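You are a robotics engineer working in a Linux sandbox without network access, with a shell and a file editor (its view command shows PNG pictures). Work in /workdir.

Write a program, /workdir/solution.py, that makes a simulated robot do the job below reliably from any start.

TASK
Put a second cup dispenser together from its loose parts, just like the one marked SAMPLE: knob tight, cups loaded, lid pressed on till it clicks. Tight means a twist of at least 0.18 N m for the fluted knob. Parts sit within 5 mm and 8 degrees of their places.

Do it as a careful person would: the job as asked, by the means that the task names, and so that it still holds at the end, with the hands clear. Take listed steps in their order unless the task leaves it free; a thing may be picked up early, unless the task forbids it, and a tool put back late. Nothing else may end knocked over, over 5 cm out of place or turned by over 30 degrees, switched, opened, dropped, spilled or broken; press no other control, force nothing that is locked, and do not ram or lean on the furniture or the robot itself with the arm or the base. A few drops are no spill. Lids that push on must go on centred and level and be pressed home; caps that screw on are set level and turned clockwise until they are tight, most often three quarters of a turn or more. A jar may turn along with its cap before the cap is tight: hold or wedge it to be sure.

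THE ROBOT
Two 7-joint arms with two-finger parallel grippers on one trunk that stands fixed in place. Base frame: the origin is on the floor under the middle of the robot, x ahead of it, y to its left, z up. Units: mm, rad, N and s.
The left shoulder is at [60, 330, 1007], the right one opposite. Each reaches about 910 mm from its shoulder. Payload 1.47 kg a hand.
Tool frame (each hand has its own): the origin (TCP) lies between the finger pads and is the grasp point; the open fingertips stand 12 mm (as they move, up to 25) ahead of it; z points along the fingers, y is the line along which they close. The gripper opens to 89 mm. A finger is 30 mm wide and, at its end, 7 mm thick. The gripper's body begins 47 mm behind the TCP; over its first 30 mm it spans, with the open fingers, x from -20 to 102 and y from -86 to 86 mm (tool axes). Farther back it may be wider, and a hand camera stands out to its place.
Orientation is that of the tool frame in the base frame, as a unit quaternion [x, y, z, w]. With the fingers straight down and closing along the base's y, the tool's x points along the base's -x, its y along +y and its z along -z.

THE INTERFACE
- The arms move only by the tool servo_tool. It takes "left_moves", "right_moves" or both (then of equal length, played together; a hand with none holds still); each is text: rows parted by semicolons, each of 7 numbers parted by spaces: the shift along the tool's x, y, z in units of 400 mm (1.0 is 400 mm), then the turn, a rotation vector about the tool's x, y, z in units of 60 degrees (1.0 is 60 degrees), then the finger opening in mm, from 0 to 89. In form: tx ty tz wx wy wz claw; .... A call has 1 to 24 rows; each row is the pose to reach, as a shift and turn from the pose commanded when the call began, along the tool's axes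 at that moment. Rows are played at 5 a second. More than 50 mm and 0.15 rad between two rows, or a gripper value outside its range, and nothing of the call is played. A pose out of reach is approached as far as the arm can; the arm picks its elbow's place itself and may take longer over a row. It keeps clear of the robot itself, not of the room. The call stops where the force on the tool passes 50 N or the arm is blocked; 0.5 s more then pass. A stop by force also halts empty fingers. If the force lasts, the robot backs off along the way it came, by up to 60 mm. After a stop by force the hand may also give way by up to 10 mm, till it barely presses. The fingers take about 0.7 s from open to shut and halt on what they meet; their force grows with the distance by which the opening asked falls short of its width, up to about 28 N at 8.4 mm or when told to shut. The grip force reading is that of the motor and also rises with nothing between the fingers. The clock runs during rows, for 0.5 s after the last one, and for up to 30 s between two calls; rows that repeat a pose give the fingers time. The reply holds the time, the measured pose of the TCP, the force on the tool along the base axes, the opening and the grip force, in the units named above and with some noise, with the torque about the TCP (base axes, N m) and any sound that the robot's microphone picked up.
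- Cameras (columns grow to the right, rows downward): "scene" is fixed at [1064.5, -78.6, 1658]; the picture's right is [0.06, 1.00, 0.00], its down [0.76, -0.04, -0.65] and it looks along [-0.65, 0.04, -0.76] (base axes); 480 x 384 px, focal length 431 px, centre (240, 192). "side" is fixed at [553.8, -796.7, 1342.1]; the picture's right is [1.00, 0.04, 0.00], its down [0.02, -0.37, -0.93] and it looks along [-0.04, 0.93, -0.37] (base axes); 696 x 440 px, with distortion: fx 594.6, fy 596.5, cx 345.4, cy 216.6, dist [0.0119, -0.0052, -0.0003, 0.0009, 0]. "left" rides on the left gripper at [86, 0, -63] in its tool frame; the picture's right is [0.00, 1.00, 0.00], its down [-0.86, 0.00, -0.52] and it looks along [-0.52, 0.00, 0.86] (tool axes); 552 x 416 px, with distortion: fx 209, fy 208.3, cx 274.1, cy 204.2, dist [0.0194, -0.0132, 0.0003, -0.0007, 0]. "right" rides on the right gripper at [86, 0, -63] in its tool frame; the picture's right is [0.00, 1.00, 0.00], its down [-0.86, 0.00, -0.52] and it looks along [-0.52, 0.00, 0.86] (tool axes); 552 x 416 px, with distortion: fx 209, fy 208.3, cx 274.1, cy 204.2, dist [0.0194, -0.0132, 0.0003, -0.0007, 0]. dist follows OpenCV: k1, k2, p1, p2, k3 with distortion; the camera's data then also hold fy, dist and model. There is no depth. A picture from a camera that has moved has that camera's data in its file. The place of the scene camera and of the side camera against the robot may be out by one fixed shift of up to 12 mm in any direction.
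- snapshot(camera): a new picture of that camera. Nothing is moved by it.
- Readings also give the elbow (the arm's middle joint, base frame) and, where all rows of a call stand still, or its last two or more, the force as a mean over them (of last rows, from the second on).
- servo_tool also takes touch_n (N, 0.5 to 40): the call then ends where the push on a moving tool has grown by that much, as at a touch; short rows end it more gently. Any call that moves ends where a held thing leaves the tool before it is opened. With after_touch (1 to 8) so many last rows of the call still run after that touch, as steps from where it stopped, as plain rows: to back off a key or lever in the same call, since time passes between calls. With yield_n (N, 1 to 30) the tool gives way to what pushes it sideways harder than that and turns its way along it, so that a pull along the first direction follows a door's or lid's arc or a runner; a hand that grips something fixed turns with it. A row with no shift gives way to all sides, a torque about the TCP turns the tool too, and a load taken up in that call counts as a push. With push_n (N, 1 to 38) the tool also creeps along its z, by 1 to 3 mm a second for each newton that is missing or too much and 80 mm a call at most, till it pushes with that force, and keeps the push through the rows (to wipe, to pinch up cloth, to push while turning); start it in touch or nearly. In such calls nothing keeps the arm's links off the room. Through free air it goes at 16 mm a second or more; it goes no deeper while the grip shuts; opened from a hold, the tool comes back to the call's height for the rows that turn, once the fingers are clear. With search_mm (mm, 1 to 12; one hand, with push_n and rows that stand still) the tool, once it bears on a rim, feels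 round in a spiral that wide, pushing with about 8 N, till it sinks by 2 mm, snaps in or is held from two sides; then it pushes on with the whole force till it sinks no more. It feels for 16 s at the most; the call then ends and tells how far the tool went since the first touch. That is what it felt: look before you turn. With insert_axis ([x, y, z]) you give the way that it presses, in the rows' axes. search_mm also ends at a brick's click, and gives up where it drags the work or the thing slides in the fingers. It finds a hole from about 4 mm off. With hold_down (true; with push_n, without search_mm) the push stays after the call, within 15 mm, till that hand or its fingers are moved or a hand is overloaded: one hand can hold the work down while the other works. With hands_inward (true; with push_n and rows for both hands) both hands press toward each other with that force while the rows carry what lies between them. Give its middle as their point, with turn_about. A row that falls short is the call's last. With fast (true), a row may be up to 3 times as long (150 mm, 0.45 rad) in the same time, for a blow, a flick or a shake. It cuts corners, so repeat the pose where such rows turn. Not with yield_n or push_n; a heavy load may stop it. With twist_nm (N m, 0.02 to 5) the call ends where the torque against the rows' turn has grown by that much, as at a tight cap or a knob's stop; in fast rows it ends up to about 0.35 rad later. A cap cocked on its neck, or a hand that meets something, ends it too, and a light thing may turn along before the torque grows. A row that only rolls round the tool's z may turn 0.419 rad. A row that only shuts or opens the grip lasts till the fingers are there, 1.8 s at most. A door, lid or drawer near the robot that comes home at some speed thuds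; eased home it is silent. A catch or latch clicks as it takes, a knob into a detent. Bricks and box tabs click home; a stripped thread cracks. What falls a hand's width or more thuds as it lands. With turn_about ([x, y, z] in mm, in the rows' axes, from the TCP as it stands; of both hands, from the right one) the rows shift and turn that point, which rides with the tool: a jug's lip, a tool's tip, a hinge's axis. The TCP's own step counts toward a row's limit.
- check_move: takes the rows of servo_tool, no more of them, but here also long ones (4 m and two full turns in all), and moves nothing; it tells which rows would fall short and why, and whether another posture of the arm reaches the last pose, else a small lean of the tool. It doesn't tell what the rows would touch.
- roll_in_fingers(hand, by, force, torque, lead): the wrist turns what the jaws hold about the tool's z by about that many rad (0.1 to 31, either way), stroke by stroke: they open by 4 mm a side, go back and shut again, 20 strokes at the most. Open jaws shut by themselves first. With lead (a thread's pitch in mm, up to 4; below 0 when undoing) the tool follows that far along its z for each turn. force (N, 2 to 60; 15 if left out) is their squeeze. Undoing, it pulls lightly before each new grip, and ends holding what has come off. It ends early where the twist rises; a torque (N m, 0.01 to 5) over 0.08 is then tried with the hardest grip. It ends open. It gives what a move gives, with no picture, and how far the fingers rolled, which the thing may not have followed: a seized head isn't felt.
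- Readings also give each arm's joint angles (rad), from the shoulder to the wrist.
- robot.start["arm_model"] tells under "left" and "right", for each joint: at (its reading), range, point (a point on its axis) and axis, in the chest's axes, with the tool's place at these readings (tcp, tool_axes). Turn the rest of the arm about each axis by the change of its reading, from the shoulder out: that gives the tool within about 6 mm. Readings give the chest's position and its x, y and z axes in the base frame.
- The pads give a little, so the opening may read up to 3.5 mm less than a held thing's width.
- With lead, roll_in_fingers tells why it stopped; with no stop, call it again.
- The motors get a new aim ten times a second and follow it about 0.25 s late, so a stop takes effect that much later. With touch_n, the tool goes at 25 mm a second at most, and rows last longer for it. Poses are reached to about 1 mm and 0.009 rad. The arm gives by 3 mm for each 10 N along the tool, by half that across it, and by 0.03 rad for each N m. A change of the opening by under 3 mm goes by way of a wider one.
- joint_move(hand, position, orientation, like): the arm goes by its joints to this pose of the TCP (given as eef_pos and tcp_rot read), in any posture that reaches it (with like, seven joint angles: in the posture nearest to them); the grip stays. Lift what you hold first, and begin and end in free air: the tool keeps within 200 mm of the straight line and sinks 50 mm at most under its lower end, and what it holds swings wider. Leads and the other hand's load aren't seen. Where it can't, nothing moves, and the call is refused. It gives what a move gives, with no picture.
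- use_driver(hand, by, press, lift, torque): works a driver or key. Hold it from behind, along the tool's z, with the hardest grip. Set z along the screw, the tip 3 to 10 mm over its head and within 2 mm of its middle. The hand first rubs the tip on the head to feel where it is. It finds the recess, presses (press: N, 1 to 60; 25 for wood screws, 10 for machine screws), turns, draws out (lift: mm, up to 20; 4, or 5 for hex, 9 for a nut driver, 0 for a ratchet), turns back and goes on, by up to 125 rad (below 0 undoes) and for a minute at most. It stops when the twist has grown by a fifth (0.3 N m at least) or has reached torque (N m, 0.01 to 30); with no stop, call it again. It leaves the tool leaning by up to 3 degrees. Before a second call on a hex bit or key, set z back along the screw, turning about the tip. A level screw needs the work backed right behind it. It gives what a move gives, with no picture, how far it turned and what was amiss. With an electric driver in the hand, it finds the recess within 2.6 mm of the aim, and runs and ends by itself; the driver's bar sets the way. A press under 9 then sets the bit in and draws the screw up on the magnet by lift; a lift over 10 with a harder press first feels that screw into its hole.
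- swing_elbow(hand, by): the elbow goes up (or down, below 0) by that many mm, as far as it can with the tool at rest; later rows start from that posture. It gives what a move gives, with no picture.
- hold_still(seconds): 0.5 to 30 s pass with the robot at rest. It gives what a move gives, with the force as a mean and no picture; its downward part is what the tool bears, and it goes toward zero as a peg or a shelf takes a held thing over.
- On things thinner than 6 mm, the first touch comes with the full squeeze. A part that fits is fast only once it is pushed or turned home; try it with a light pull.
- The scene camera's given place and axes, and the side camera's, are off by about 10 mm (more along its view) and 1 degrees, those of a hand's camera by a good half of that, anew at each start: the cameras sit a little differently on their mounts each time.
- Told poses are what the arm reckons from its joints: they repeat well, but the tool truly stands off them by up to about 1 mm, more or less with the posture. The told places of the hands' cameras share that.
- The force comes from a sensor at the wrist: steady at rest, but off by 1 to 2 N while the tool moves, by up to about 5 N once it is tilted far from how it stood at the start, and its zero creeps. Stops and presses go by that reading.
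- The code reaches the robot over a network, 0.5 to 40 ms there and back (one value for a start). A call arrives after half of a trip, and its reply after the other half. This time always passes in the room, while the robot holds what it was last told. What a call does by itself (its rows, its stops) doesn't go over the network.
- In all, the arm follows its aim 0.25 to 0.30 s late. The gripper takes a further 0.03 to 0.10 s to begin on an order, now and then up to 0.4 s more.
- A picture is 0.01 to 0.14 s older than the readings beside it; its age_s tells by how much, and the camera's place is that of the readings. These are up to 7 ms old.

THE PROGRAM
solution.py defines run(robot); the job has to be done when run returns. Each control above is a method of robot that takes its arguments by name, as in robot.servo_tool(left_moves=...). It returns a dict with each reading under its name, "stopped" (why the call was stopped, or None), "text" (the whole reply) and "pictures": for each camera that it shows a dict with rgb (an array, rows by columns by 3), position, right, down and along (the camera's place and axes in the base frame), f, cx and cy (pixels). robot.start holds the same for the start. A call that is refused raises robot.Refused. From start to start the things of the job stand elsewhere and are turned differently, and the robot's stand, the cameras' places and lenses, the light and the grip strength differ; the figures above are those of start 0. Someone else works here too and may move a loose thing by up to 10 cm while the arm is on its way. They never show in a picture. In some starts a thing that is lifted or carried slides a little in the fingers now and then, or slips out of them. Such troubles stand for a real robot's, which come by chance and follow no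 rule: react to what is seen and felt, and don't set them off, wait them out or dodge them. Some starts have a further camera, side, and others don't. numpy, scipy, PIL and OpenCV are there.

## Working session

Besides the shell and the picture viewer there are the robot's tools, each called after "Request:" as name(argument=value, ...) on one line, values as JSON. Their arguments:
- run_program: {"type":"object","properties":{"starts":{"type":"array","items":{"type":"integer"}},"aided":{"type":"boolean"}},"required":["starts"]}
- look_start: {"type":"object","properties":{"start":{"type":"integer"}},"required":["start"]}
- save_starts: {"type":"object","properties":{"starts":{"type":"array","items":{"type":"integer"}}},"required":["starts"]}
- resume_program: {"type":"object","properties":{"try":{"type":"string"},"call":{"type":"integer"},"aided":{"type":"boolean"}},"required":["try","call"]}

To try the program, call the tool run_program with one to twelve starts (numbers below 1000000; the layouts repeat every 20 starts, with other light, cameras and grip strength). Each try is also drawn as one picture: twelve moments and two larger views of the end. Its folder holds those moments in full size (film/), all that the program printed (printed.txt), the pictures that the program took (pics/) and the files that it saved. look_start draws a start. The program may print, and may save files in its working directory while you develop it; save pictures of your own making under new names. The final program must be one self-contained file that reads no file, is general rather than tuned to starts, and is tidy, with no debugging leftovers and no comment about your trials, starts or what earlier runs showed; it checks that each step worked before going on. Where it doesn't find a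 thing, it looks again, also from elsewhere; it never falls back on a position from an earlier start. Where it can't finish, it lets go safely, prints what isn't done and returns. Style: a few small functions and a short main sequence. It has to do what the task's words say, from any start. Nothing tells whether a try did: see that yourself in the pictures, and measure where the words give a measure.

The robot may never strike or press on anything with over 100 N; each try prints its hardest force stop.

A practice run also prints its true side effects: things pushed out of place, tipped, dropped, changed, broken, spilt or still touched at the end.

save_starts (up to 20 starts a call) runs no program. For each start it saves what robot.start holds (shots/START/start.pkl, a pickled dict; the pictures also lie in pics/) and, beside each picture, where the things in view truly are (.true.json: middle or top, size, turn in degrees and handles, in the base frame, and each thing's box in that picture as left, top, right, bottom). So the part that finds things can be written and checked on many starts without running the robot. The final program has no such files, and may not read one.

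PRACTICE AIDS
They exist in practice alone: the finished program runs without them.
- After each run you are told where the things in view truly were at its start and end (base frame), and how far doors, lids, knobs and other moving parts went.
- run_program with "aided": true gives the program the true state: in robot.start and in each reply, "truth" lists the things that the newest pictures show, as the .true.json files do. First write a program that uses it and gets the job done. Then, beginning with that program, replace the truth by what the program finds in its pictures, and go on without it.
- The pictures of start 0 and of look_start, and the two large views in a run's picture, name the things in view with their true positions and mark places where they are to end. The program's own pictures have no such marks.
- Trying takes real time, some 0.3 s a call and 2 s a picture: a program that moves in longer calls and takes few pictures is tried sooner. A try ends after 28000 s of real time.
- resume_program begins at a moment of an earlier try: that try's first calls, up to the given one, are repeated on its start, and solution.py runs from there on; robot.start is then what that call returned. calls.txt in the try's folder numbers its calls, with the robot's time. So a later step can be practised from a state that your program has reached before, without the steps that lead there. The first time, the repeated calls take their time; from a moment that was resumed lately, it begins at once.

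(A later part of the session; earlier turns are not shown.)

```bash
cd /workdir && ls -la . src my runs && wc -l src/*.py && cat src/a_model.py
```

```text
.:
total 48
drwxr-xr-x  8 agent agent  4096 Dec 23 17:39 .
drwxr-xr-x 22 root  root   4096 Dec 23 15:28 ..
drwxr-xr-x  2 agent agent  4096 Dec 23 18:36 my
drwxr-xr-x  2 agent agent  4096 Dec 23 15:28 pics
drwxr-xr-x 30 agent agent  4096 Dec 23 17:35 runs
drwxr-xr-x 22 agent agent  4096 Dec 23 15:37 shots
-rw-r--r--  1 agent agent 13725 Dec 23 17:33 solution.py
drwxr-xr-x  2 agent agent  4096 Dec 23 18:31 src
drwxr-xr-x  3 agent agent  4096 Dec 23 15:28 start0

my:
total 140884
drwxr-xr-x 2 agent agent      4096 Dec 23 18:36 .
drwxr-xr-x 8 agent agent      4096 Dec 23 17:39 ..
-rw-r--r-- 1 agent agent   4548032 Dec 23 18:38 a.png
-rw-r--r-- 1 agent agent   1058025 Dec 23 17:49 b.png
-rw-r--r-- 1 agent agent      2296 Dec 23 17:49 cal14.pkl
-rw-r--r-- 1 agent agent      1961 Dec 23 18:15 dev.py
-rw-r--r-- 1 agent agent      8465 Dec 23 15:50 dimfit.py
-rw-r--r-- 1 agent agent       670 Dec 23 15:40 e1.py
-rw-r--r-- 1 agent agent      1657 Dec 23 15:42 e2.py
-rw-r--r-- 1 agent agent      2789 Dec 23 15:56 e3.py
-rw-r--r-- 1 agent agent      3238 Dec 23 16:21 e4.py
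-rw-r--r-- 1 agent agent       845 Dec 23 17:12 e5.py
-rw-r--r-- 1 agent agent       889 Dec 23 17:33 e6.py
-rw-r--r-- 1 agent agent      1279 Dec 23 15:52 env.py
-rw-r--r-- 1 agent agent      5002 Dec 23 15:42 lib0.py
-rw-r--r-- 1 agent agent     12836 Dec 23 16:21 lib1.py
-rw-r--r-- 1 agent agent       697 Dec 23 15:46 mont.py
-rw-r--r-- 1 agent agent 130202474 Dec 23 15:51 ov.pkl
-rw-r--r-- 1 agent agent   2409040 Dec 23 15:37 samples.png
-rw-r--r-- 1 agent agent   3586856 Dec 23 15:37 scene_0.png
-rw-r--r-- 1 agent agent   2286652 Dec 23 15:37 scene_1.png
-rw-r--r-- 1 agent agent       437 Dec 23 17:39 t1.py
-rw-r--r-- 1 agent agent       296 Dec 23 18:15 t10.py
-rw-r--r-- 1 agent agent       799 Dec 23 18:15 t11.py
-rw-r--r-- 1 agent agent      2300 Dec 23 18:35 t12.py
-rw-r--r-- 1 agent agent       637 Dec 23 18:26 t13.py
-rw-r--r-- 1 agent agent      2034 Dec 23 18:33 t14.py
-rw-r--r-- 1 agent agent       584 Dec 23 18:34 t15.py
-rw-r--r-- 1 agent agent       943 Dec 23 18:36 t16.py
-rw-r--r-- 1 agent agent      1566 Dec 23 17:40 t2.py
-rw-r--r-- 1 agent agent      1109 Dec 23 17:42 t3.py
-rw-r--r-- 1 agent agent       466 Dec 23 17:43 t4.py
-rw-r--r-- 1 agent agent      1292 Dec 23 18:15 t5.py
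-rw-r--r-- 1 agent agent      1087 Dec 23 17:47 t6.py
-rw-r--r-- 1 agent agent       424 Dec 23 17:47 t7.py
-rw-r--r-- 1 agent agent      1587 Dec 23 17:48 t8.py
-rw-r--r-- 1 agent agent       846 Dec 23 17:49 t9.py
-rw-r--r-- 1 agent agent       624 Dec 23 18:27 tplan.py
-rw-r--r-- 1 agent agent      1351 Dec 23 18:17 tplan2.py

runs:
total 120
drwxr-xr-x 30 agent agent 4096 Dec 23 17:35 .
drwxr-xr-x  8 agent agent 4096 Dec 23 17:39 ..
drwxr-xr-x  3 agent agent 4096 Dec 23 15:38 002_start14
drwxr-xr-x  4 agent agent 4096 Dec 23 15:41 003_start14
drwxr-xr-x  4 agent agent 4096 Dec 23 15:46 004_start14
drwxr-xr-x  4 agent agent 4096 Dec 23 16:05 005_start14
drwxr-xr-x  4 agent agent 4096 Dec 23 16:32 006_start14
drwxr-xr-x  4 agent agent 4096 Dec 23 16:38 007_start14
drwxr-xr-x  4 agent agent 4096 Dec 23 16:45 008_start14
drwxr-xr-x  4 agent agent 4096 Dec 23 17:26 009_start14
drwxr-xr-x  4 agent agent 4096 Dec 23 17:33 010_start20
drwxr-xr-x  4 agent agent 4096 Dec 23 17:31 010_start21
drwxr-xr-x  4 agent agent 4096 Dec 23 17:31 010_start22
drwxr-xr-x  4 agent agent 4096 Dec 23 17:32 010_start23
drwxr-xr-x  4 agent agent 4096 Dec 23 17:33 010_start24
drwxr-xr-x  4 agent agent 4096 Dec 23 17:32 010_start25
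drwxr-xr-x  4 agent agent 4096 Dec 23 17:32 010_start26
drwxr-xr-x  4 agent agent 4096 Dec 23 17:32 010_start27
drwxr-xr-x  4 agent agent 4096 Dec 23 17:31 010_start28
drwxr-xr-x  4 agent agent 4096 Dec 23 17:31 010_start29
drwxr-xr-x  4 agent agent 4096 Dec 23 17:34 011_start30
drwxr-xr-x  4 agent agent 4096 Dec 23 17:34 011_start31
drwxr-xr-x  4 agent agent 4096 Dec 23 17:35 011_start32
drwxr-xr-x  4 agent agent 4096 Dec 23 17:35 011_start33
drwxr-xr-x  4 agent agent 4096 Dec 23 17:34 011_start34
drwxr-xr-x  4 agent agent 4096 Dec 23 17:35 011_start35
drwxr-xr-x  4 agent agent 4096 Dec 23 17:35 011_start36
drwxr-xr-x  4 agent agent 4096 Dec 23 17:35 011_start37
drwxr-xr-x  4 agent agent 4096 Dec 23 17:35 011_start38
drwxr-xr-x  4 agent agent 4096 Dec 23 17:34 011_start39

src:
total 68
drwxr-xr-x 2 agent agent  4096 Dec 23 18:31 .
drwxr-xr-x 8 agent agent  4096 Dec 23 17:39 ..
-rw-r--r-- 1 agent agent  8835 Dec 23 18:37 a_model.py
-rw-r--r-- 1 agent agent 12936 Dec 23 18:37 b_vision.py
-rw-r--r-- 1 agent agent  9426 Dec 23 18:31 c_arm.py
-rw-r--r-- 1 agent agent  4178 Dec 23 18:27 d_plan.py
-rw-r--r-- 1 agent agent 11716 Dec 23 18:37 e_job.py
  216 src/a_model.py
  246 src/b_vision.py
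  181 src/c_arm.py
   96 src/d_plan.py
  286 src/e_job.py
 1025 total
"""Assemble a cup dispenser from its loose parts, guided by the two hand cameras.

Lengths are in mm and angles in degrees. A frame is a 4 x 4 matrix. A part's frame has its origin
at the part's foot, z up and x toward the column. A hand pose is (x, y, z, heading, tilt): heading
is the direction in which the hand camera stands out, tilt leans the fingers that way.
"""
from collections import namedtuple
from itertools import product

import cv2
import numpy as np
from scipy.spatial.transform import Rotation

# ---------------------------------------------------------------- the parts

TABLE = 900.0
WORK_AREA = (220, 860), (-400, 340)
COLUMN_X = 72.0
TEAL, DARK, GREY = range(3)

# An upright piece of a part. a, b: lower and upper radius if round, else half length and width.
# rims: further edges that go round it, each (radius, height).
Solid = namedtuple('Solid', 'round x a b z0 z1 colour bore rims')


def ring(radius, z0, z1, colour, bore=0, rims=(), x=0, top=None):
    return Solid(True, x, radius, top or radius, z0, z1, colour, bore, rims)


def block(a, b, z0, z1, colour, rims=(), x=0):
    return Solid(False, x, a, b, z0, z1, colour, 0, rims)


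SHAPES = {
    'base': [block(70, 55, 2, 15, TEAL, x=24), ring(34.5, 16, 21, TEAL, 30, [(31.5, 21)]),
             block(15, 15, 16, 61, TEAL, [(12.5, 61)], COLUMN_X)],
    'dish': [ring(29, 0, 18.4, GREY, 25.7, [(25.7, 18.4)])],
    'column': [block(11, 11, 0, 143.8, GREY, [(10, 145)]), ring(2.7, 145, 161.5, GREY)],
    'bracket': [ring(36, 0, 18, TEAL, 30, [(31.5, 18), (30, 0)]), block(12, 14, 0, 18, TEAL, x=46),
                block(15, 15, 0, 23.5, TEAL, x=COLUMN_X), ring(4, 22, 23.5, TEAL, x=COLUMN_X)],
    'knob': [ring(13.5, 5, 17, DARK, rims=[(2.8, 17.7)])],
    'collar': [ring(29, 0, 8, GREY, 23.2, [(23.2, 1), (23.2, 8), (25.8, 8)]),
               ring(29.3, 8, 24, GREY, 26.2, [(26.3, 24)]), ring(33.4, 18, 35.4, GREY, 29.3, [(29.5, 34)])],
    'tube': [ring(28.9, 0, 59.3, GREY, 26.6), ring(28.9, 59.3, 74.7, TEAL, 26.6, [(26.6, 73.5), (26.6, 59.3)])],
    'cups': [ring(16.5, 0, 52, GREY, top=22), ring(25, 52, 90, GREY, rims=[(17.5, 90)]),
             ring(25, 90, 135.5, GREY, 22.8, [(22.8, 135.8)])],
    'lid': [ring(32.5, 0, 12.4, GREY), ring(10.4, 12.4, 29.6, GREY)],
}
PERIOD = {'base': 360, 'sample': 360, 'bracket': 360, 'column': 90}

# grip_x, width, low, tilt: where the fingers hold the part, how wide it is there, how low they may
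# reach and how they best lean. on: the part that takes it. x, z: its place in the base's frame.
# entry, rest: the heights at which it enters that place and to which it goes without force.
Step = namedtuple('Step', 'grip_x width low tilt on x z entry rest')
STEPS = {
    'dish': Step(0, 58, 7, 10, 'base', 0, 16, 21, 16),
    'column': Step(0, 22, 105, 15, 'base', COLUMN_X, 16, 61, 16),
    'bracket': Step(COLUMN_X, 30, 3, 10, 'column', 0, 143, 178, 143),
    'knob': Step(0, 27, 3, 0, 'column', COLUMN_X, 167, 178, 173),
    'collar': Step(0, 67, 19.5, 15, 'bracket', 0, 143, 161, 142),
    'tube': Step(0, 58, 45, 30, 'collar', 0, 165, 178, 164),
    'cups': Step(0, 50, 112, 30, 'tube', 0, 96, 240, 136),
    'lid': Step(0, 21, 14.5, 15, 'tube', 0, 230, 240, 236),
}
SHAPES['sample'] = SHAPES['base'] + [
    s._replace(x=s.x + step.x, z0=s.z0 + step.z, z1=s.z1 + step.z, rims=())
    for name, step in STEPS.items() for s in SHAPES[name]]

# ---------------------------------------------------------------- geometry

UP = np.array([0.0, 0.0, 1.0])
HIGH_ABOVE = 5000 * UP


def frame(position, turn=(0, 0, 0)):
    """Frames from positions and rotation vectors."""
    position, turn = np.broadcast_arrays(position, turn)
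    T = np.tile(np.eye(4), position.shape[:-1] + (1, 1))
    T[..., :3, :3] = Rotation.from_rotvec(np.radians(turn)).as_matrix()
    T[..., :3, 3] = position
    return T


def nudge(six):
    return frame(six[..., :3], six[..., 3:])


def offset(T):
    return np.r_[T[:3, 3], np.degrees(Rotation.from_matrix(T[:3, :3]).as_rotvec())]


def inverse(T):
    return np.linalg.inv(T)


def apply(T, points):
    return points @ np.swapaxes(T[..., :3, :3], -1, -2) + T[..., None, :3, 3]


def yaw_of(T):
    return np.degrees(np.arctan2(T[1, 0], T[0, 0]))


def wrap(angle, period=360.0):
    return (angle + period / 2) % period - period / 2


def fingertip(opening):
    """How far the fingertips stand ahead of the TCP."""
    return np.sqrt(55 ** 2 - (opening / 2 - 9) ** 2) - 30


def contour(s, a, b, z, spacing):
    """Points round a solid at height z, and their tangents."""
    if s.round:
        t = np.linspace(0, 2 * np.pi, max(8, int(2 * np.pi * a / spacing)), endpoint=False)
        return np.c_[s.x + a * np.cos(t), a * np.sin(t), z + 0 * t], np.c_[-np.sin(t), np.cos(t), 0 * t]
    corners = np.array([[a, b, 0], [-a, b, 0], [-a, -b, 0], [a, -b, 0]]) + [s.x, 0, z]
    return joined(segment(p, q, spacing) for p, q in zip(corners, np.roll(corners, 1, 0)))


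def segment(p, q, spacing):
    length = np.linalg.norm(np.subtract(q, p)) + 1e-9
    count = max(1, int(length / spacing))
    return np.linspace(p, q, count + 2)[1:-1], np.tile(np.subtract(q, p) / length, (count, 1))


def joined(pieces):
    return tuple(map(np.concatenate, zip(*pieces)))


def edges(name, eye, spacing):
    """Points on the edges of a part that show from the eye, and their tangents, in its own frame."""
    pieces = []
    for s in SHAPES[name]:
        pieces += [contour(s, s.a, s.b, s.z0, spacing), contour(s, s.b if s.round else s.a, s.b, s.z1, spacing)]
        pieces += [contour(s, radius, radius, z, spacing) for radius, z in s.rims]
        away = np.hypot(eye[0] - s.x, eye[1])
        if not s.round:
            uprights = [[(i * s.a, j * s.b)] * 2 for i in (-1, 1) for j in (-1, 1)]
        elif away > s.a:
            angles = np.arctan2(eye[1], eye[0] - s.x) + np.arccos(s.a / away) * np.array([-1, 1])
            uprights = [np.outer([s.a, s.b], [np.cos(t), np.sin(t)]) for t in angles]
        else:
            uprights = []
        pieces += [segment((s.x + p[0], p[1], s.z0), (s.x + q[0], q[1], s.z1), spacing) for p, q in uprights]
    points, tangents = joined(pieces)
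    seen = ~hidden(name, points, eye)
    return points[seen], tangents[seen]


def colour_points(name):
    """Points just under the faces that show from above, and the colour that each should have."""
    pieces = []
    for s in SHAPES[name]:
        a, b = ((size + s.bore) / 2 if s.bore else 0.75 * size for size in (s.a, s.b))
        points = contour(s, a, b, s.z1, 0.5 * a)[0]
        points = points[~hidden(name, points, HIGH_ABOVE)] - 4 * UP
        pieces.append((points, np.full(len(points), s.colour)))
    return joined(pieces)


def crossing(s, points, rays, a, b):
    """From where to where the rays lie within a solid's walls, as fractions of their length."""
    p, d = points[:, :2] - [s.x, 0], rays[:, :2]
    if s.round:
        dd, pd = (d * d).sum(1) + 1e-9, (p * d).sum(1)
        root = np.sqrt(np.maximum(pd ** 2 - dd * ((p * p).sum(1) - ((a + b) / 2) ** 2), 0))
        return (-pd - root) / dd, (-pd + root) / dd
    t = np.sort([(-p - [a, b]) / d, (-p + [a, b]) / d], 0)
    return t[0].max(1), t[1].min(1)


def hidden(name, points, eye, skin=0.5):
    """Which points a part hides from the eye, all in its own frame."""
    rays = eye - points + 1e-7
    result = np.zeros(len(points), bool)
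    for s in SHAPES[name]:
        z = np.sort((np.array([[s.z0 + skin], [s.z1 - skin]]) - points[:, 2]) / rays[:, 2], 0)
        near, far = crossing(s, points, rays, s.a - skin, s.b - skin)
        near, far = np.maximum(near, z[0]).clip(0), np.minimum(far, z[1]).clip(None, 1)
        bore_near, bore_far = crossing(s, points, rays, s.bore + skin, s.bore + skin)
        result |= (far > near) & ((near < bore_near) | (far > bore_far))
    return result


def distances(name, T, points):
    """Distance of points from each solid of a part, its hollows taken as filled."""
    x, y, z = np.moveaxis((points - T[:3, 3]) @ T[:3, :3], -1, 0)
    for s in SHAPES[name]:
        if s.round:
            side = (np.hypot(x - s.x, y) - s.b).clip(0)
        else:
            side = np.hypot((abs(x - s.x) - s.a).clip(0), (abs(y) - s.b).clip(0))
        yield np.hypot(side, np.maximum(z - s.z1, s.z0 - z).clip(0))


def is_free(spots, things, margin=8):
    free = np.ones(spots.shape[:-1], bool)
    for name, T in things.items():
        for distance in distances(name, T, spots + 8 * UP):
            free &= distance > margin
    return free


def without(things, name):
    return {other: T for other, T in things.items() if other != name}


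def height(name):
    return max(s.z1 for s in SHAPES[name])


def seat(name, things, level='z'):
    """Where a part belongs."""
    return things['base'] @ frame([STEPS[name].x, 0, getattr(STEPS[name], level)])
```

```bash
cd /workdir && cat src/b_vision.py
```

```text
# ---------------------------------------------------------------- vision

# The least likeness at which a thing counts as seen, from the lookouts and from close by.
FAR_MATCH, NEAR_MATCH = 0.17, 0.27
# Expected errors: x, y, z and the turns about these axes.
MOUNT_ERROR = np.array([7, 7, 7, 0.7, 0.7, 0.7])
# Straight pieces of a finger's outline in the tool's axes, from the middle of its tip's inner edge.
FINGER = np.array([[(15, 7.9, -15), (15, 7.9, -3)], [(15, 6.5, -1.5), (15, 2, -1.5)],
                   [(13, 0.35, -1.5), (-13, 0.35, -1.5)], [(-15, 0.35, -5), (-15, 0.35, -30)]])


class View:
    """A picture of a hand camera, prepared for matching."""

    def __init__(self, arm, picture):
        self.arm, self.tool, self.opening = arm, arm.T, float(arm.width)
        self.lens = np.array([[picture['f'], 0, picture['cx'] - 0.5],
                              [0, picture.get('fy', picture['f']), picture['cy'] - 0.5], [0, 0, 1]])
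        rgb = np.float32(picture['rgb'])
        maps = cv2.initUndistortRectifyMap(self.lens, np.float64(picture.get('dist', np.zeros(5))), None,
                                           self.lens, rgb.shape[1::-1], cv2.CV_32F)
        rgb = cv2.GaussianBlur(cv2.remap(rgb, *maps, cv2.INTER_CUBIC, borderMode=cv2.BORDER_REPLICATE), (0, 0), 0.7)
        self.rgb = rgb = rgb.clip(0) / np.percentile(rgb, 85)
        dx, dy = (cv2.Scharr(rgb, -1, *order, scale=1 / 32) for order in ((1, 0), (0, 1)))
        energy = (dx * dx + dy * dy).sum(2)
        self.noise = 0.012 + 2 * np.sqrt(np.percentile(energy, 35))
        scale = cv2.dilate(energy, np.ones((3, 3))) + self.noise ** 2
        grain = np.dstack([(dx * dx - dy * dy).sum(2) / scale, 2 * (dx * dy).sum(2) / scale])
        self.grain = 1.3 * grain - 0.8 * cv2.GaussianBlur(grain, (0, 0), 3)
        r, g, b = np.moveaxis(rgb, 2, 0)
        teal = ((np.minimum(g, b) - r) / (g + r + 0.15) * 8 - 0.7).clip(0, 1)
        dark = (3.2 - 6 * rgb.max(2)).clip(0, 1) * (1 - teal)
        self.colours = np.dstack([teal, dark, 1 - teal])
        self.mask_hand()

    @property
    def camera(self):
        return self.tool @ self.arm.camera @ self.arm.mount

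    def project(self, points, T=np.eye(4)):
        M = np.float32(self.lens @ (inverse(self.camera) @ T)[..., :3, :])
        q = apply(M, np.float32(points))
        return q[..., :2] / q[..., 2:].clip(1)

    def mask_hand(self):
        """Mark the pixels that show the room, and those that show what is between the fingers."""
        self.inside = np.pad(np.ones(np.subtract(self.rgb.shape[:2], (42, 10)), np.float32), ((5, 37), (5, 5)))
        clear, y, tip = self.inside.copy(), self.opening / 2, fingertip(self.opening)
        finger = [(0, tip + 1), (9, tip + 1), (20, tip - 45), (0, tip - 45)]
        links = [(2, tip - 40), (35, tip - 36), (70, -65), (-5, -65)]
        for outline, side in product((finger, links), (-1, 1)):
            corners = [(x, side * (y + out - 1), z) for out, z in outline for x in (-16, 16)]
            cv2.fillConvexPoly(clear, cv2.convexHull(np.int32(self.project(corners, self.tool))), 0)
        self.clear = cv2.erode(clear, np.ones((5, 5)))

    def eye_in(self, T):
        return (inverse(T) @ self.camera)[:3, 3]

    def unhidden(self, name, points, things):
        """Which points of a thing neither the hand nor another thing hides."""
        at = self.project(points, things[name])
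        between = abs(apply(inverse(self.tool) @ things[name], points)[:, 1]) < self.opening / 2 + 0.7
        seen = np.where(between, lookup(self.inside, at), lookup(self.clear, at)) > 0.9
        for other, T in things.items():
            if other != name:
                seen[seen] = ~hidden(other, apply(inverse(T) @ things[name], points[seen]), self.eye_in(T))
        return seen

    def visible_edges(self, name, things):
        """Points on the edges of a thing that show, evenly spread in the picture, and their tangents."""
        T, eye = things[name], self.eye_in(things[name])
        points, tangents = edges(name, eye, np.linalg.norm(eye - height(name) * UP) / 90)
        seen = np.flatnonzero(self.unhidden(name, points, things))
        seen = seen[np.unique(self.project(points[seen], T) // 2.5 @ [1, 1000], return_index=True)[1]]
        return apply(T, points[seen]), tangents[seen] @ T[:3, :3].T

    def finger_edges(self):
        outline = FINGER + [0, self.opening / 2, fingertip(self.opening)]
        points, tangents = joined(segment(p * [1, side, 1], q * [1, side, 1], 1.0)
                                  for side in (-1, 1) for p, q in outline)
        return apply(self.tool, points), tangents @ self.tool[:3, :3].T

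    def edge_match(self, points, tangents, T=np.eye(4)):
        """How well the picture's edges run along the tangents, from -1 to 1 for each point."""
        at = self.project(points, T)
        u, v = np.moveaxis(self.project(points + tangents, T) - at, -1, 0)
        grain = lookup(self.grain, at)
        return (grain[..., 0] * (v * v - u * u) - grain[..., 1] * 2 * u * v) / (u * u + v * v + 1e-3)

    def colour_match(self, points, colours, T):
        return lookup(self.colours, self.project(points, T))[..., np.arange(len(colours)), colours]

    def edge_errors(self, points, tangents, reach):
        """For each point: pixels to the nearest edge, their change with the point, and a weight."""
        at = self.project(points)
        normal = (self.project(points + tangents) - at)[:, ::-1] * [1, -1]
        normal /= np.linalg.norm(normal, axis=1, keepdims=True) + 1e-9
        across = np.arange(-reach - 0.75, reach + 0.8, 0.25)
        profile = lookup(self.rgb, at[:, None] + normal[:, None] * across[:, None], cv2.INTER_CUBIC)
        slope = np.linalg.norm(profile[:, 4:] - profile[:, :-4], axis=2)
        peaks = slope[:, 1:-1] * (slope[:, 1:-1] >= np.maximum(slope[:, 2:], slope[:, :-2]))
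        peaks, across = peaks / (peaks + 2 * self.noise), across[3:-3]
        best = (peaks * np.exp(-1.5 * (across / reach) ** 2)).argmax(1)
        change = np.stack([((self.project(points + step) - at) * normal).sum(1) for step in np.eye(3)], 1)
        return across[best], change, peaks[np.arange(len(best)), best] ** 2


def lookup(image, at, method=cv2.INTER_LINEAR):
    """The image's values at the given pixels."""
    flat = np.float32(at).reshape(-1, 2)
    padded = np.pad(flat, ((0, 1024 - len(flat) % 1024), (0, 0))).reshape(-1, 1024, 2)
    values = cv2.remap(image, padded, None, method).reshape((-1,) + image.shape[2:])
    return values[:len(flat)].reshape(at.shape[:-1] + image.shape[2:])


def lever(points, change, pivot):
    """How the errors change as the points shift along and turn about the pivot's axes."""
    return np.c_[change @ pivot[:3, :3], np.radians(np.cross(points - pivot[:3, 3], change)) @ pivot[:3, :3]]


def fit(views, things, groups, reaches, calibrate=False, guess=np.zeros(6)):
    """Move groups of things, each (names, pivot, expected error), until their edges meet the pictures."""
    arms = list({view.arm: None for view in views}) if calibrate else []
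    sigma = np.concatenate([group[2] for group in groups] + [MOUNT_ERROR for _ in arms])
    state = np.array([guess for _ in groups] + [offset(arm.mount) for arm in arms])
    first = dict(things)

    def adopt():
        for (names, pivot, _), six in zip(groups, state):
            things.update({name: pivot @ nudge(six) @ inverse(pivot) @ first[name] for name in names})
        for arm, six in zip(arms, state[len(groups):]):
            arm.mount = nudge(six)

    adopt()
    for reach in reaches:
        rows = []
        for view in views:
            seen = [(k, *view.visible_edges(name, things)) for k, group in enumerate(groups) for name in group[0]]
            for k, points, tangents in seen + [(None, *view.finger_edges())] * calibrate:
                error, change, weight = view.edge_errors(points, tangents, reach)
                J = np.zeros((len(points),) + state.shape)
                if k is not None:
                    J[:, k] = lever(points, change, groups[k][1] @ frame(state[k, :3]))
                if calibrate:
                    J[:, len(groups) + arms.index(view.arm)] = -lever(points, change, view.camera)
                rows.append((error, J.reshape(len(points), state.size), weight))
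        error, J, weight = joined(rows)
        step = np.zeros(state.size)
        for _ in range(8):
            JW = J.T * (0.3 * weight / (1 + ((error - J @ step) / (0.35 * reach)) ** 2) ** 2)
            step = np.linalg.solve(JW @ J + np.diag(sigma ** -2.0), JW @ error - state.ravel() / sigma ** 2)
        state += step.reshape(-1, 6)
        adopt()


def likeness(views, things, names):
    """How well the pictures show the things at their places, by their edges and colours."""
    edge, colour = [np.zeros(5)], [np.ones(1)]
    for view, name in product(views, names):
        edge.append(view.edge_match(*view.visible_edges(name, things)))
        points, colours = colour_points(name)
        seen = view.unhidden(name, points, things)
        colour.append(view.colour_match(points[seen], colours[seen], things[name]))
    return np.concatenate(edge).mean() * np.sqrt(np.concatenate(colour).mean())


def evidence(views, things, names, moves=np.eye(4)):
    """How much of the things' edges the pictures show, were they moved so."""
    return sum(view.edge_match(*view.visible_edges(name, things), moves).sum(-1)
               for view, name in product(views, names))


def align(views, things, names, pivot, error, tries=1):
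    """Fit things as one body: try many poses within the expected error and refine the best ones."""
    trials = np.random.default_rng(0).normal(size=(2 * 18 ** np.sum(error > 1), 6)) * (error > 1)
    scores = evidence(views, things, names, pivot @ nudge(trials * error) @ inverse(pivot))
    scores *= 1 - 0.01 * (trials ** 2).sum(1)
    fits = []
    for _ in range(tries):
        guess = trials[scores.argmax()]
        scores[np.linalg.norm(trials - guess, axis=1) < 0.4] = -np.inf
        fits.append(dict(things))
        fit(views, fits[-1], [(names, pivot, error)], (3, 2, 2), guess=guess * error)
    things.update(max(fits, key=lambda result: evidence(views, result, names)))
    return likeness(views, things, names)


def grid(*axes):
    return np.stack(np.meshgrid(*axes), -1).reshape(-1, len(axes))


def find_mount(views):
    """Shift a camera until the fingers stand where its pictures show them."""
    shifts = grid(np.arange(-14, 14.1), np.arange(-14, 14.1), np.arange(-26, 26.1, 2))
    score = sum(view.edge_match(*view.finger_edges(), frame(-shifts @ view.camera[:3, :3].T)).sum(1) for view in views)
    views[0].arm.mount = frame(shifts[score.argmax()])
    fit(views, {}, [], (5, 4, 3, 2), calibrate=True)
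    for view in views:
        view.mask_hand()


def mean_match(views, match, points, values, T):
    """The mean of a match for each frame T, over the points that the hand does not hide."""
    total, count = 0, len(points) * 0.7
    for view in views:
        clear = lookup(view.clear, view.project(points, T))
        total, count = total + (match(view, points, values, T) * clear).sum(1), count + clear.sum(1)
    return total / count


def candidates(views, name, things, count=6):
    """The likeliest upright places of a thing in the part of the work area that is still free."""
    step = {'base': 9, 'sample': 9, 'bracket': 5}.get(name, 3)
    spots = grid(*(np.arange(*span, step) for span in WORK_AREA), TABLE)
    spots = spots[is_free(spots, things)]
    colours, outline = colour_points(name), edges(name, HIGH_ABOVE, (4 if name == 'column' else 2.5) * step)
    places, scores = [], []
    for yaw in np.arange(0, PERIOD.get(name, 1), 15):
        T = frame(spots, UP * yaw)
        colour = mean_match(views, View.colour_match, *colours, T)
        likely = colour > 0.6 * colour.max()
        edge = mean_match(views, View.edge_match, *outline, T[likely])
        places.append(T[likely])
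        scores.append(colour[likely] * (edge + 0.1))
    places, scores = np.concatenate(places), np.concatenate(scores)
    for _ in range(count):
        best = places[scores.argmax()]
        yield best
        scores[np.linalg.norm(places[:, :3, 3] - best[:3, 3], axis=1) < 5 * step] = -1


def table_error(name):
    return np.array([4, 4, 0.01, 0.01, 0.01, 5 if name in PERIOD else 0.01])


def search(views, things, names):
    """Add those of the named things that the pictures show on the table, the surest first."""
    finds = []
    for name in names:
        for T in candidates(views, name, things):
            trial = {**things, name: T}
            finds.append((align(views, trial, [name], T, table_error(name)), name, trial[name]))
    for score, name, T in sorted(finds, key=lambda find: -find[0]):
        if score > FAR_MATCH and name not in things and is_free(T[:3, 3], things):
            things[name] = T
```

```bash
cd /workdir && cat src/c_arm.py src/d_plan.py
```

```text
# ---------------------------------------------------------------- the arms

OPEN = 89.0


class Setback(Exception):
    """A step did not work out."""


def tool_frames(poses):
    poses = np.asarray(poses, float)
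    heading, tilt = np.radians(poses[..., 3:4]), np.radians(poses[..., 4:5])
    ahead = np.concatenate([np.cos(heading), np.sin(heading), 0 * heading], -1)
    x, z = ahead * np.cos(tilt) + UP * np.sin(tilt), ahead * np.sin(tilt) - UP * np.cos(tilt)
    T = frame(poses[..., :3])
    T[..., :3, :3] = np.stack([x, np.cross(z, x), z], -1)
    return T


def pose_of(T):
    x, y, z = T[:3, :3].T
    return np.r_[T[:3, 3], np.degrees([np.arctan2(y[0], -y[1]), np.arctan2(x[2], -z[2])])]


def raised(poses, by):
    return np.asarray(poses) + np.multiply.outer(by, [0, 0, 1, 0, 0])


def sample_path(waypoints, step):
    """Poses along straight lines, at most a step apart; a degree counts as 6 mm."""
    poses = [waypoints[:1]]
    for a, b in zip(waypoints, waypoints[1:]):
        length = max(np.linalg.norm(b[:3] - a[:3]), 6 * np.linalg.norm(b[3:] - a[3:]))
        poses.append(np.linspace(a, b, int(np.ceil(length / step)) + 1)[1:])
    return np.concatenate(poses)


def hand_spheres(opening):
    """The hand with its camera and wrist as spheres (x, y, z, radius) in the tool's frame."""
    tip, y = fingertip(opening), opening / 2
    half = [(x, y + 4, tip - back, 4) for x in (-11, 0, 11) for back in (4, 14, 26)]
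    half += [(-6, y + 9, tip - 40, 11), (6, y + 9, tip - 40, 11), (0, y + 24, tip - 58, 14),
             (0, y / 2 + 50, -72, 14), (0, 25, -72, 26), (0, 20, -110, 38)]
    middle = [(0, 0, -72, 26), (-42, 0, -97, 28), (92, 0, -72, 24), (58, 0, -96, 12),
              (0, 0, -150, 54), (0, 0, -195, 50), (0, 0, -240, 52)]
    return np.r_[half, np.multiply(half, [1, -1, 1, 1]), middle]


def part_spheres(name, T, radius=3):
    points = np.concatenate([contour(s, s.b - radius if s.round else s.a - radius, s.b - radius, z, 22)[0]
                             for s in SHAPES[name] for z in np.arange(s.z0 + radius, s.z1, 30)])
    return np.c_[apply(T, points), np.full(len(points), radius)]


class Arm:
    """One arm: its readings, its model and its moves."""

    def __init__(self, robot, side):
        self.robot, self.side, self.sign = robot, side, 1 if side == 'left' else -1
        model = robot.start['arm_model'][side]
        axes, origin = np.array(robot.start['chest axes']), np.array(robot.start['chest position'])
        self.zero_joints, self.limits = np.array(model['at']), np.array(model['range']).T
        self.points, self.axes = model['point'] @ axes + origin, model['axis'] @ axes
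        self.zero_tool = frame(model['tcp'] @ axes + origin)
        self.zero_tool[:3, :3] = (model['tool_axes'] @ axes).T
        self.read(robot.start)
        picture = robot.start['pictures'][side]
        camera = frame(picture['position'])
        camera[:3, :3] = np.transpose([picture[axis] for axis in ('right', 'down', 'along')])
        self.camera, self.mount = inverse(self.T) @ camera, np.eye(4)
        self.opening = OPEN
        self.held = None

    def read(self, reply):
        position, turn, self.width, self.force, self.torque = (
            np.array(reply[f'{self.side}_{key}'], float)
            for key in ('eef_pos', 'tcp_rot', 'grip_width', 'ft_force', 'ft_torque'))
        self.T = frame(position, np.degrees(Rotation.from_quat(turn).as_rotvec()))
        self.pose = self.unwind(pose_of(self.T))

    def bearing(self, poses):
        """Direction from the shoulder to the hand."""
        return np.degrees(np.arctan2(poses[..., 1] - self.points[0, 1], poses[..., 0] - self.points[0, 0]))

    def unwind(self, poses):
        poses = np.array(poses, float)
        poses[..., 3] = self.bearing(poses) + wrap(poses[..., 3] - self.bearing(poses))
        return poses

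    def links(self, joints):
        """The tool's frames and the joints' points and axes at these joint angles."""
        T, points, axes = frame(np.zeros((len(joints), 3))), [], []
        for point, axis, turn in zip(self.points, self.axes, np.degrees(joints - self.zero_joints).T):
            points.append(T[:, :3, :3] @ point + T[:, :3, 3])
            axes.append(T[:, :3, :3] @ axis)
            T = T @ frame(point, np.outer(turn, axis)) @ frame(-point)
        return T @ self.zero_tool, np.stack(points, 1), np.stack(axes, 1)

    def solve(self, poses):
        """Joint angles for the poses, and which of them are within easy reach."""
        goal, bearing = tool_frames(poses), np.radians(self.bearing(poses))
        twist = self.sign * (np.radians(poses[:, 3]) - bearing)
        joints = [0, -0.1, 0, 1.6, 0, 1.4, 0] + np.outer(twist, [-0.2, 0, 0.2, 0, 0, 0, 1])
        joints[:, 0] -= self.sign * bearing
        for _ in range(14):
            T, points, axes = self.links(joints)
            turn = Rotation.from_matrix(goal[:, :3, :3] @ T[:, :3, :3].swapaxes(1, 2)).as_rotvec()
            error = np.c_[(goal - T)[:, :3, 3] / 300, turn]
            J = np.concatenate([np.cross(axes, T[:, None, :3, 3] - points) / 300, axes], 2)
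            change = (J @ np.linalg.solve(J.swapaxes(1, 2) @ J + 1e-3 * np.eye(6), error[..., None]))[..., 0]
            change /= np.maximum(1, 2 * abs(change).max(1, keepdims=True))
            joints = np.clip(joints + change, self.limits[0] + 0.12, self.limits[1] - 0.12)
        return joints, (np.linalg.norm(error, axis=1) < 3e-3) & (joints[:, 3] > 0.62) & (abs(twist) < 2.9)

    def risk(self, poses, things, opening, held=None):
        """For each pose: a cost that grows as the arm nears things, and its smallest gap to them."""
        shape, poses = poses.shape[:-1], poses.reshape(-1, 5)
        joints, reached = self.solve(poses)
        _, points, axes = self.links(joints)
        elbow, wrist, across = points[:, 3], points[:, 5], axes[:, 5]
        back = axes[:, 4] * np.sign(np.sum(axes[:, 4] * (elbow - wrist), 1, keepdims=True))
        arm = [wrist + by * across for by in (-55, 0, 55)] + [wrist + by * back for by in range(60, 301, 60)] + [elbow]
        hand = np.r_[hand_spheres(opening), part_spheres(*held)] if held else hand_spheres(opening)
        centres = np.concatenate([apply(tool_frames(poses), hand[:, :3]), np.stack(arm, 1)], 1)
        radii = np.r_[hand[:, 3], 52, 55, 52, 85, 70, 58, 55, 55, 80]
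        gaps = [centres[..., 2] - TABLE + np.where(radii < 12, 20, -20)]
        gaps += [distance for name, T in things.items() for distance in distances(name, T, centres)]
        gaps = (np.array(gaps) - radii).min(2)
        cost = (4 * (8 - gaps).clip(0) + 0.5 * (25 - gaps).clip(0)).sum(0) + 1000 * ~reached
        return cost.reshape(shape), np.where(reached, gaps.min(0), -np.inf).reshape(shape)

    def send(self, frames, openings=None, **options):
        """Play one call of rows, given as tool frames in the base frame."""
        rows = [np.r_[offset(inverse(self.T) @ T) / [400, 400, 400, 60, 60, 60], opening]
                for T, opening in zip(frames, openings or [self.opening] * len(frames))]
        text = ';'.join(' '.join(f'{value:.5f}' for value in row) for row in rows)
        reply = self.robot.servo_tool(**{self.side + '_moves': text}, **options)
        self.read(reply)
        if self.held and self.width < STEPS[self.held[0]].width - 8:
            name, self.held = self.held[0], None
            raise Setback(f'the {name} slipped out of the fingers')
        return reply

    def move(self, *waypoints, step=40, **stops):
        """Go through the waypoints. Tell whether one of the given stops ended the move."""
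        path = sample_path(np.array([self.pose, *waypoints, waypoints[-1]]), step)
        path = np.r_[path[1:], path[-1:]]
        for part in np.array_split(path, -(-len(path) // 24)):
            why = self.send(tool_frames(part), **stops)['stopped']
            if why and not stops:
                raise Setback(f'the {self.side} arm was {why}')
            if why:
                return True
        return False

    def go_to(self, goal):
        """Go straight to a pose in free air, and make sure of it."""
        self.move(goal, step=20)
        if np.linalg.norm((self.pose - goal)[:3]) > 1:
            self.move(goal, step=20)
        if abs(self.pose - goal).max() > 3:
            raise Setback(f'the {self.side} arm fell short of its goal')

    def travel(self, goal, things, opening=None):
        """Go up, across and down to a pose by the way that keeps clearest of the things."""
        goal, routes, self.opening = self.unwind(goal), [], opening or self.opening
        for level, pull in product(np.arange(0, 330, 30) + max(self.pose[2], goal[2]), (0, 0.15, 0.3)):
            corners = [np.r_[p[:2] + pull * (self.points[0, :2] - p[:2]), level, p[3:]] for p in (self.pose, goal)]
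            routes.append(np.array([self.pose, *corners, goal]))
        paths = [sample_path(route, 20) for route in routes]
        costs, _ = self.risk(np.concatenate(paths), things, float(self.width) if self.held else self.opening, self.held)
        costs = np.split(costs, np.cumsum([len(path) for path in paths])[:-1])
        self.move(*routes[np.argmin([(cost + 1).sum() for cost in costs])][1:])

    def grip(self, opening):
        self.opening = opening
        self.send([self.T])

    def look(self):
        return View(self, self.robot.snapshot(camera=self.side)['pictures'][self.side])

# ---------------------------------------------------------------- planning

STROKE = 90
SAFE_GAP = 12

Plan = namedtuple('Plan', 'cost gap arm grasp place')


def grasp_poses(name, T, headings, tilt):
    """Poses at which the fingers hold a part that stands upright at T."""
    step = STEPS[name]
    pad_height = step.low + 8 * np.cos(np.radians(tilt)) + 15 * abs(np.sin(np.radians(tilt)))
    poses = np.array([[*apply(T, np.array([step.grip_x, 0, pad_height]))[0], h, tilt] for h in headings])
    poses[:, :3] -= tool_frames(poses)[:, :3, 2] * (fingertip(step.width) - 8)
    return poses


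def hover_height(name):
    return max(60, height(name) - STEPS[name].low + 25)


def entry_height(name):
    return STEPS[name].entry - STEPS[name].rest


def opening_for(name, spare):
    return min(OPEN, STEPS[name].width + spare)


def rate(arm, poses, offsets, things, opening):
    """Cost and smallest gap of each pose, taken over the given offsets from it."""
    lines = poses[:, None] + offsets
    cost, gap = arm.risk(lines, things, opening)
    return cost.max(1) + abs(lines[..., 3] - arm.bearing(lines)).max(1) / 12, gap.min(1)


def plan_with(arm, tilt, name, things, spot):
    """The best headings for this arm and tilt to take a part to its seat, or to a spot on the table."""
    others = without(things, name)
    turns = np.arange(0, 360, {'column': 90, 'bracket': 180}.get(name, 15))
    target = seat(name, things, 'rest') if spot is None else spot
    grasps, places = (arm.unwind(grasp_poses(name, T, yaw_of(T) + turns, tilt)) for T in (things[name], target))
    lifts, lowers = (raised(np.zeros(5), np.linspace(0, top, 4)) for top in (hover_height(name), entry_height(name) + 20))
    if name == 'knob':
        lowers = np.r_[lowers, np.outer(np.linspace(0, STROKE + 40, 8), [0, 0, 0, -1, 0])]
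    grasp_cost, grasp_gap = rate(arm, grasps, lifts, others, opening_for(name, 24))
    place_cost, place_gap = rate(arm, places, lowers if spot is None else lifts, others, opening_for(name, 14))
    cost = grasp_cost[:, None] + place_cost + abs(grasps[:, None, 3] - places[:, 3]) / 40
    if name == 'bracket':
        cost[~np.eye(2, dtype=bool)] = np.inf
    i, j = np.unravel_index(cost.argmin(), cost.shape)
    gap = min(grasp_gap[i], place_gap[j] + 8 * (spot is None))
    return Plan(cost[i, j] + abs(tilt - STEPS[name].tilt) / 2, gap, arm, grasps[i], places[j])


def plan(arms, name, things, spot=None):
    tilts = range(-10, 41 if spot is not None else STEPS[name].tilt + 21, 10)
    return min((plan_with(arm, tilt, name, things, spot) for arm in arms for tilt in tilts),
               key=lambda option: option.cost)


def lack_of_room(option):
    return np.clip(SAFE_GAP - option.gap, 0, 100)


def forecast(arms, things, todo):
    """The lack of room that each of the remaining steps will meet."""
    things, lacks = dict(things), {}
    for name in todo:
        lacks[name] = lack_of_room(plan(arms, name, things))
        things[name] = seat(name, things)
    return lacks


def spots_for(name, things, vacated):
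    """Where a part could be set down: on a vacated spot or, the long bracket, turned where it lies."""
    if name == 'bracket':
        vacated = [things[name] @ frame([25, 0, 0], turn * UP) @ frame([-25, 0, 0]) for turn in (-60, 60)]
    return [spot for spot in vacated if is_free(part_spheres(name, spot)[:, :3], without(things, name), 15).all()]


def clearing_move(arms, things, todo, vacated):
    """A part and a spot for it that make room for a cramped step, if there are such."""
    lacks = forecast(arms, things, todo)
    cramped = [things[name][:3, 3] for name in todo if lacks[name] > 3]
    nearby = [name for name in todo if any(np.linalg.norm(things[name][:3, 3] - place) < 150 for place in cramped)]
    best, lowest = None, sum(lacks.values()) - 3
    for name in nearby:
        for spot in spots_for(name, things, vacated):
            lack = lack_of_room(plan(arms, name, things, spot))
            if lack < lowest:
                lack += sum(forecast(arms, {**things, name: spot}, todo).values())
            if lack < lowest:
                best, lowest = (name, spot), lack
    return best
```

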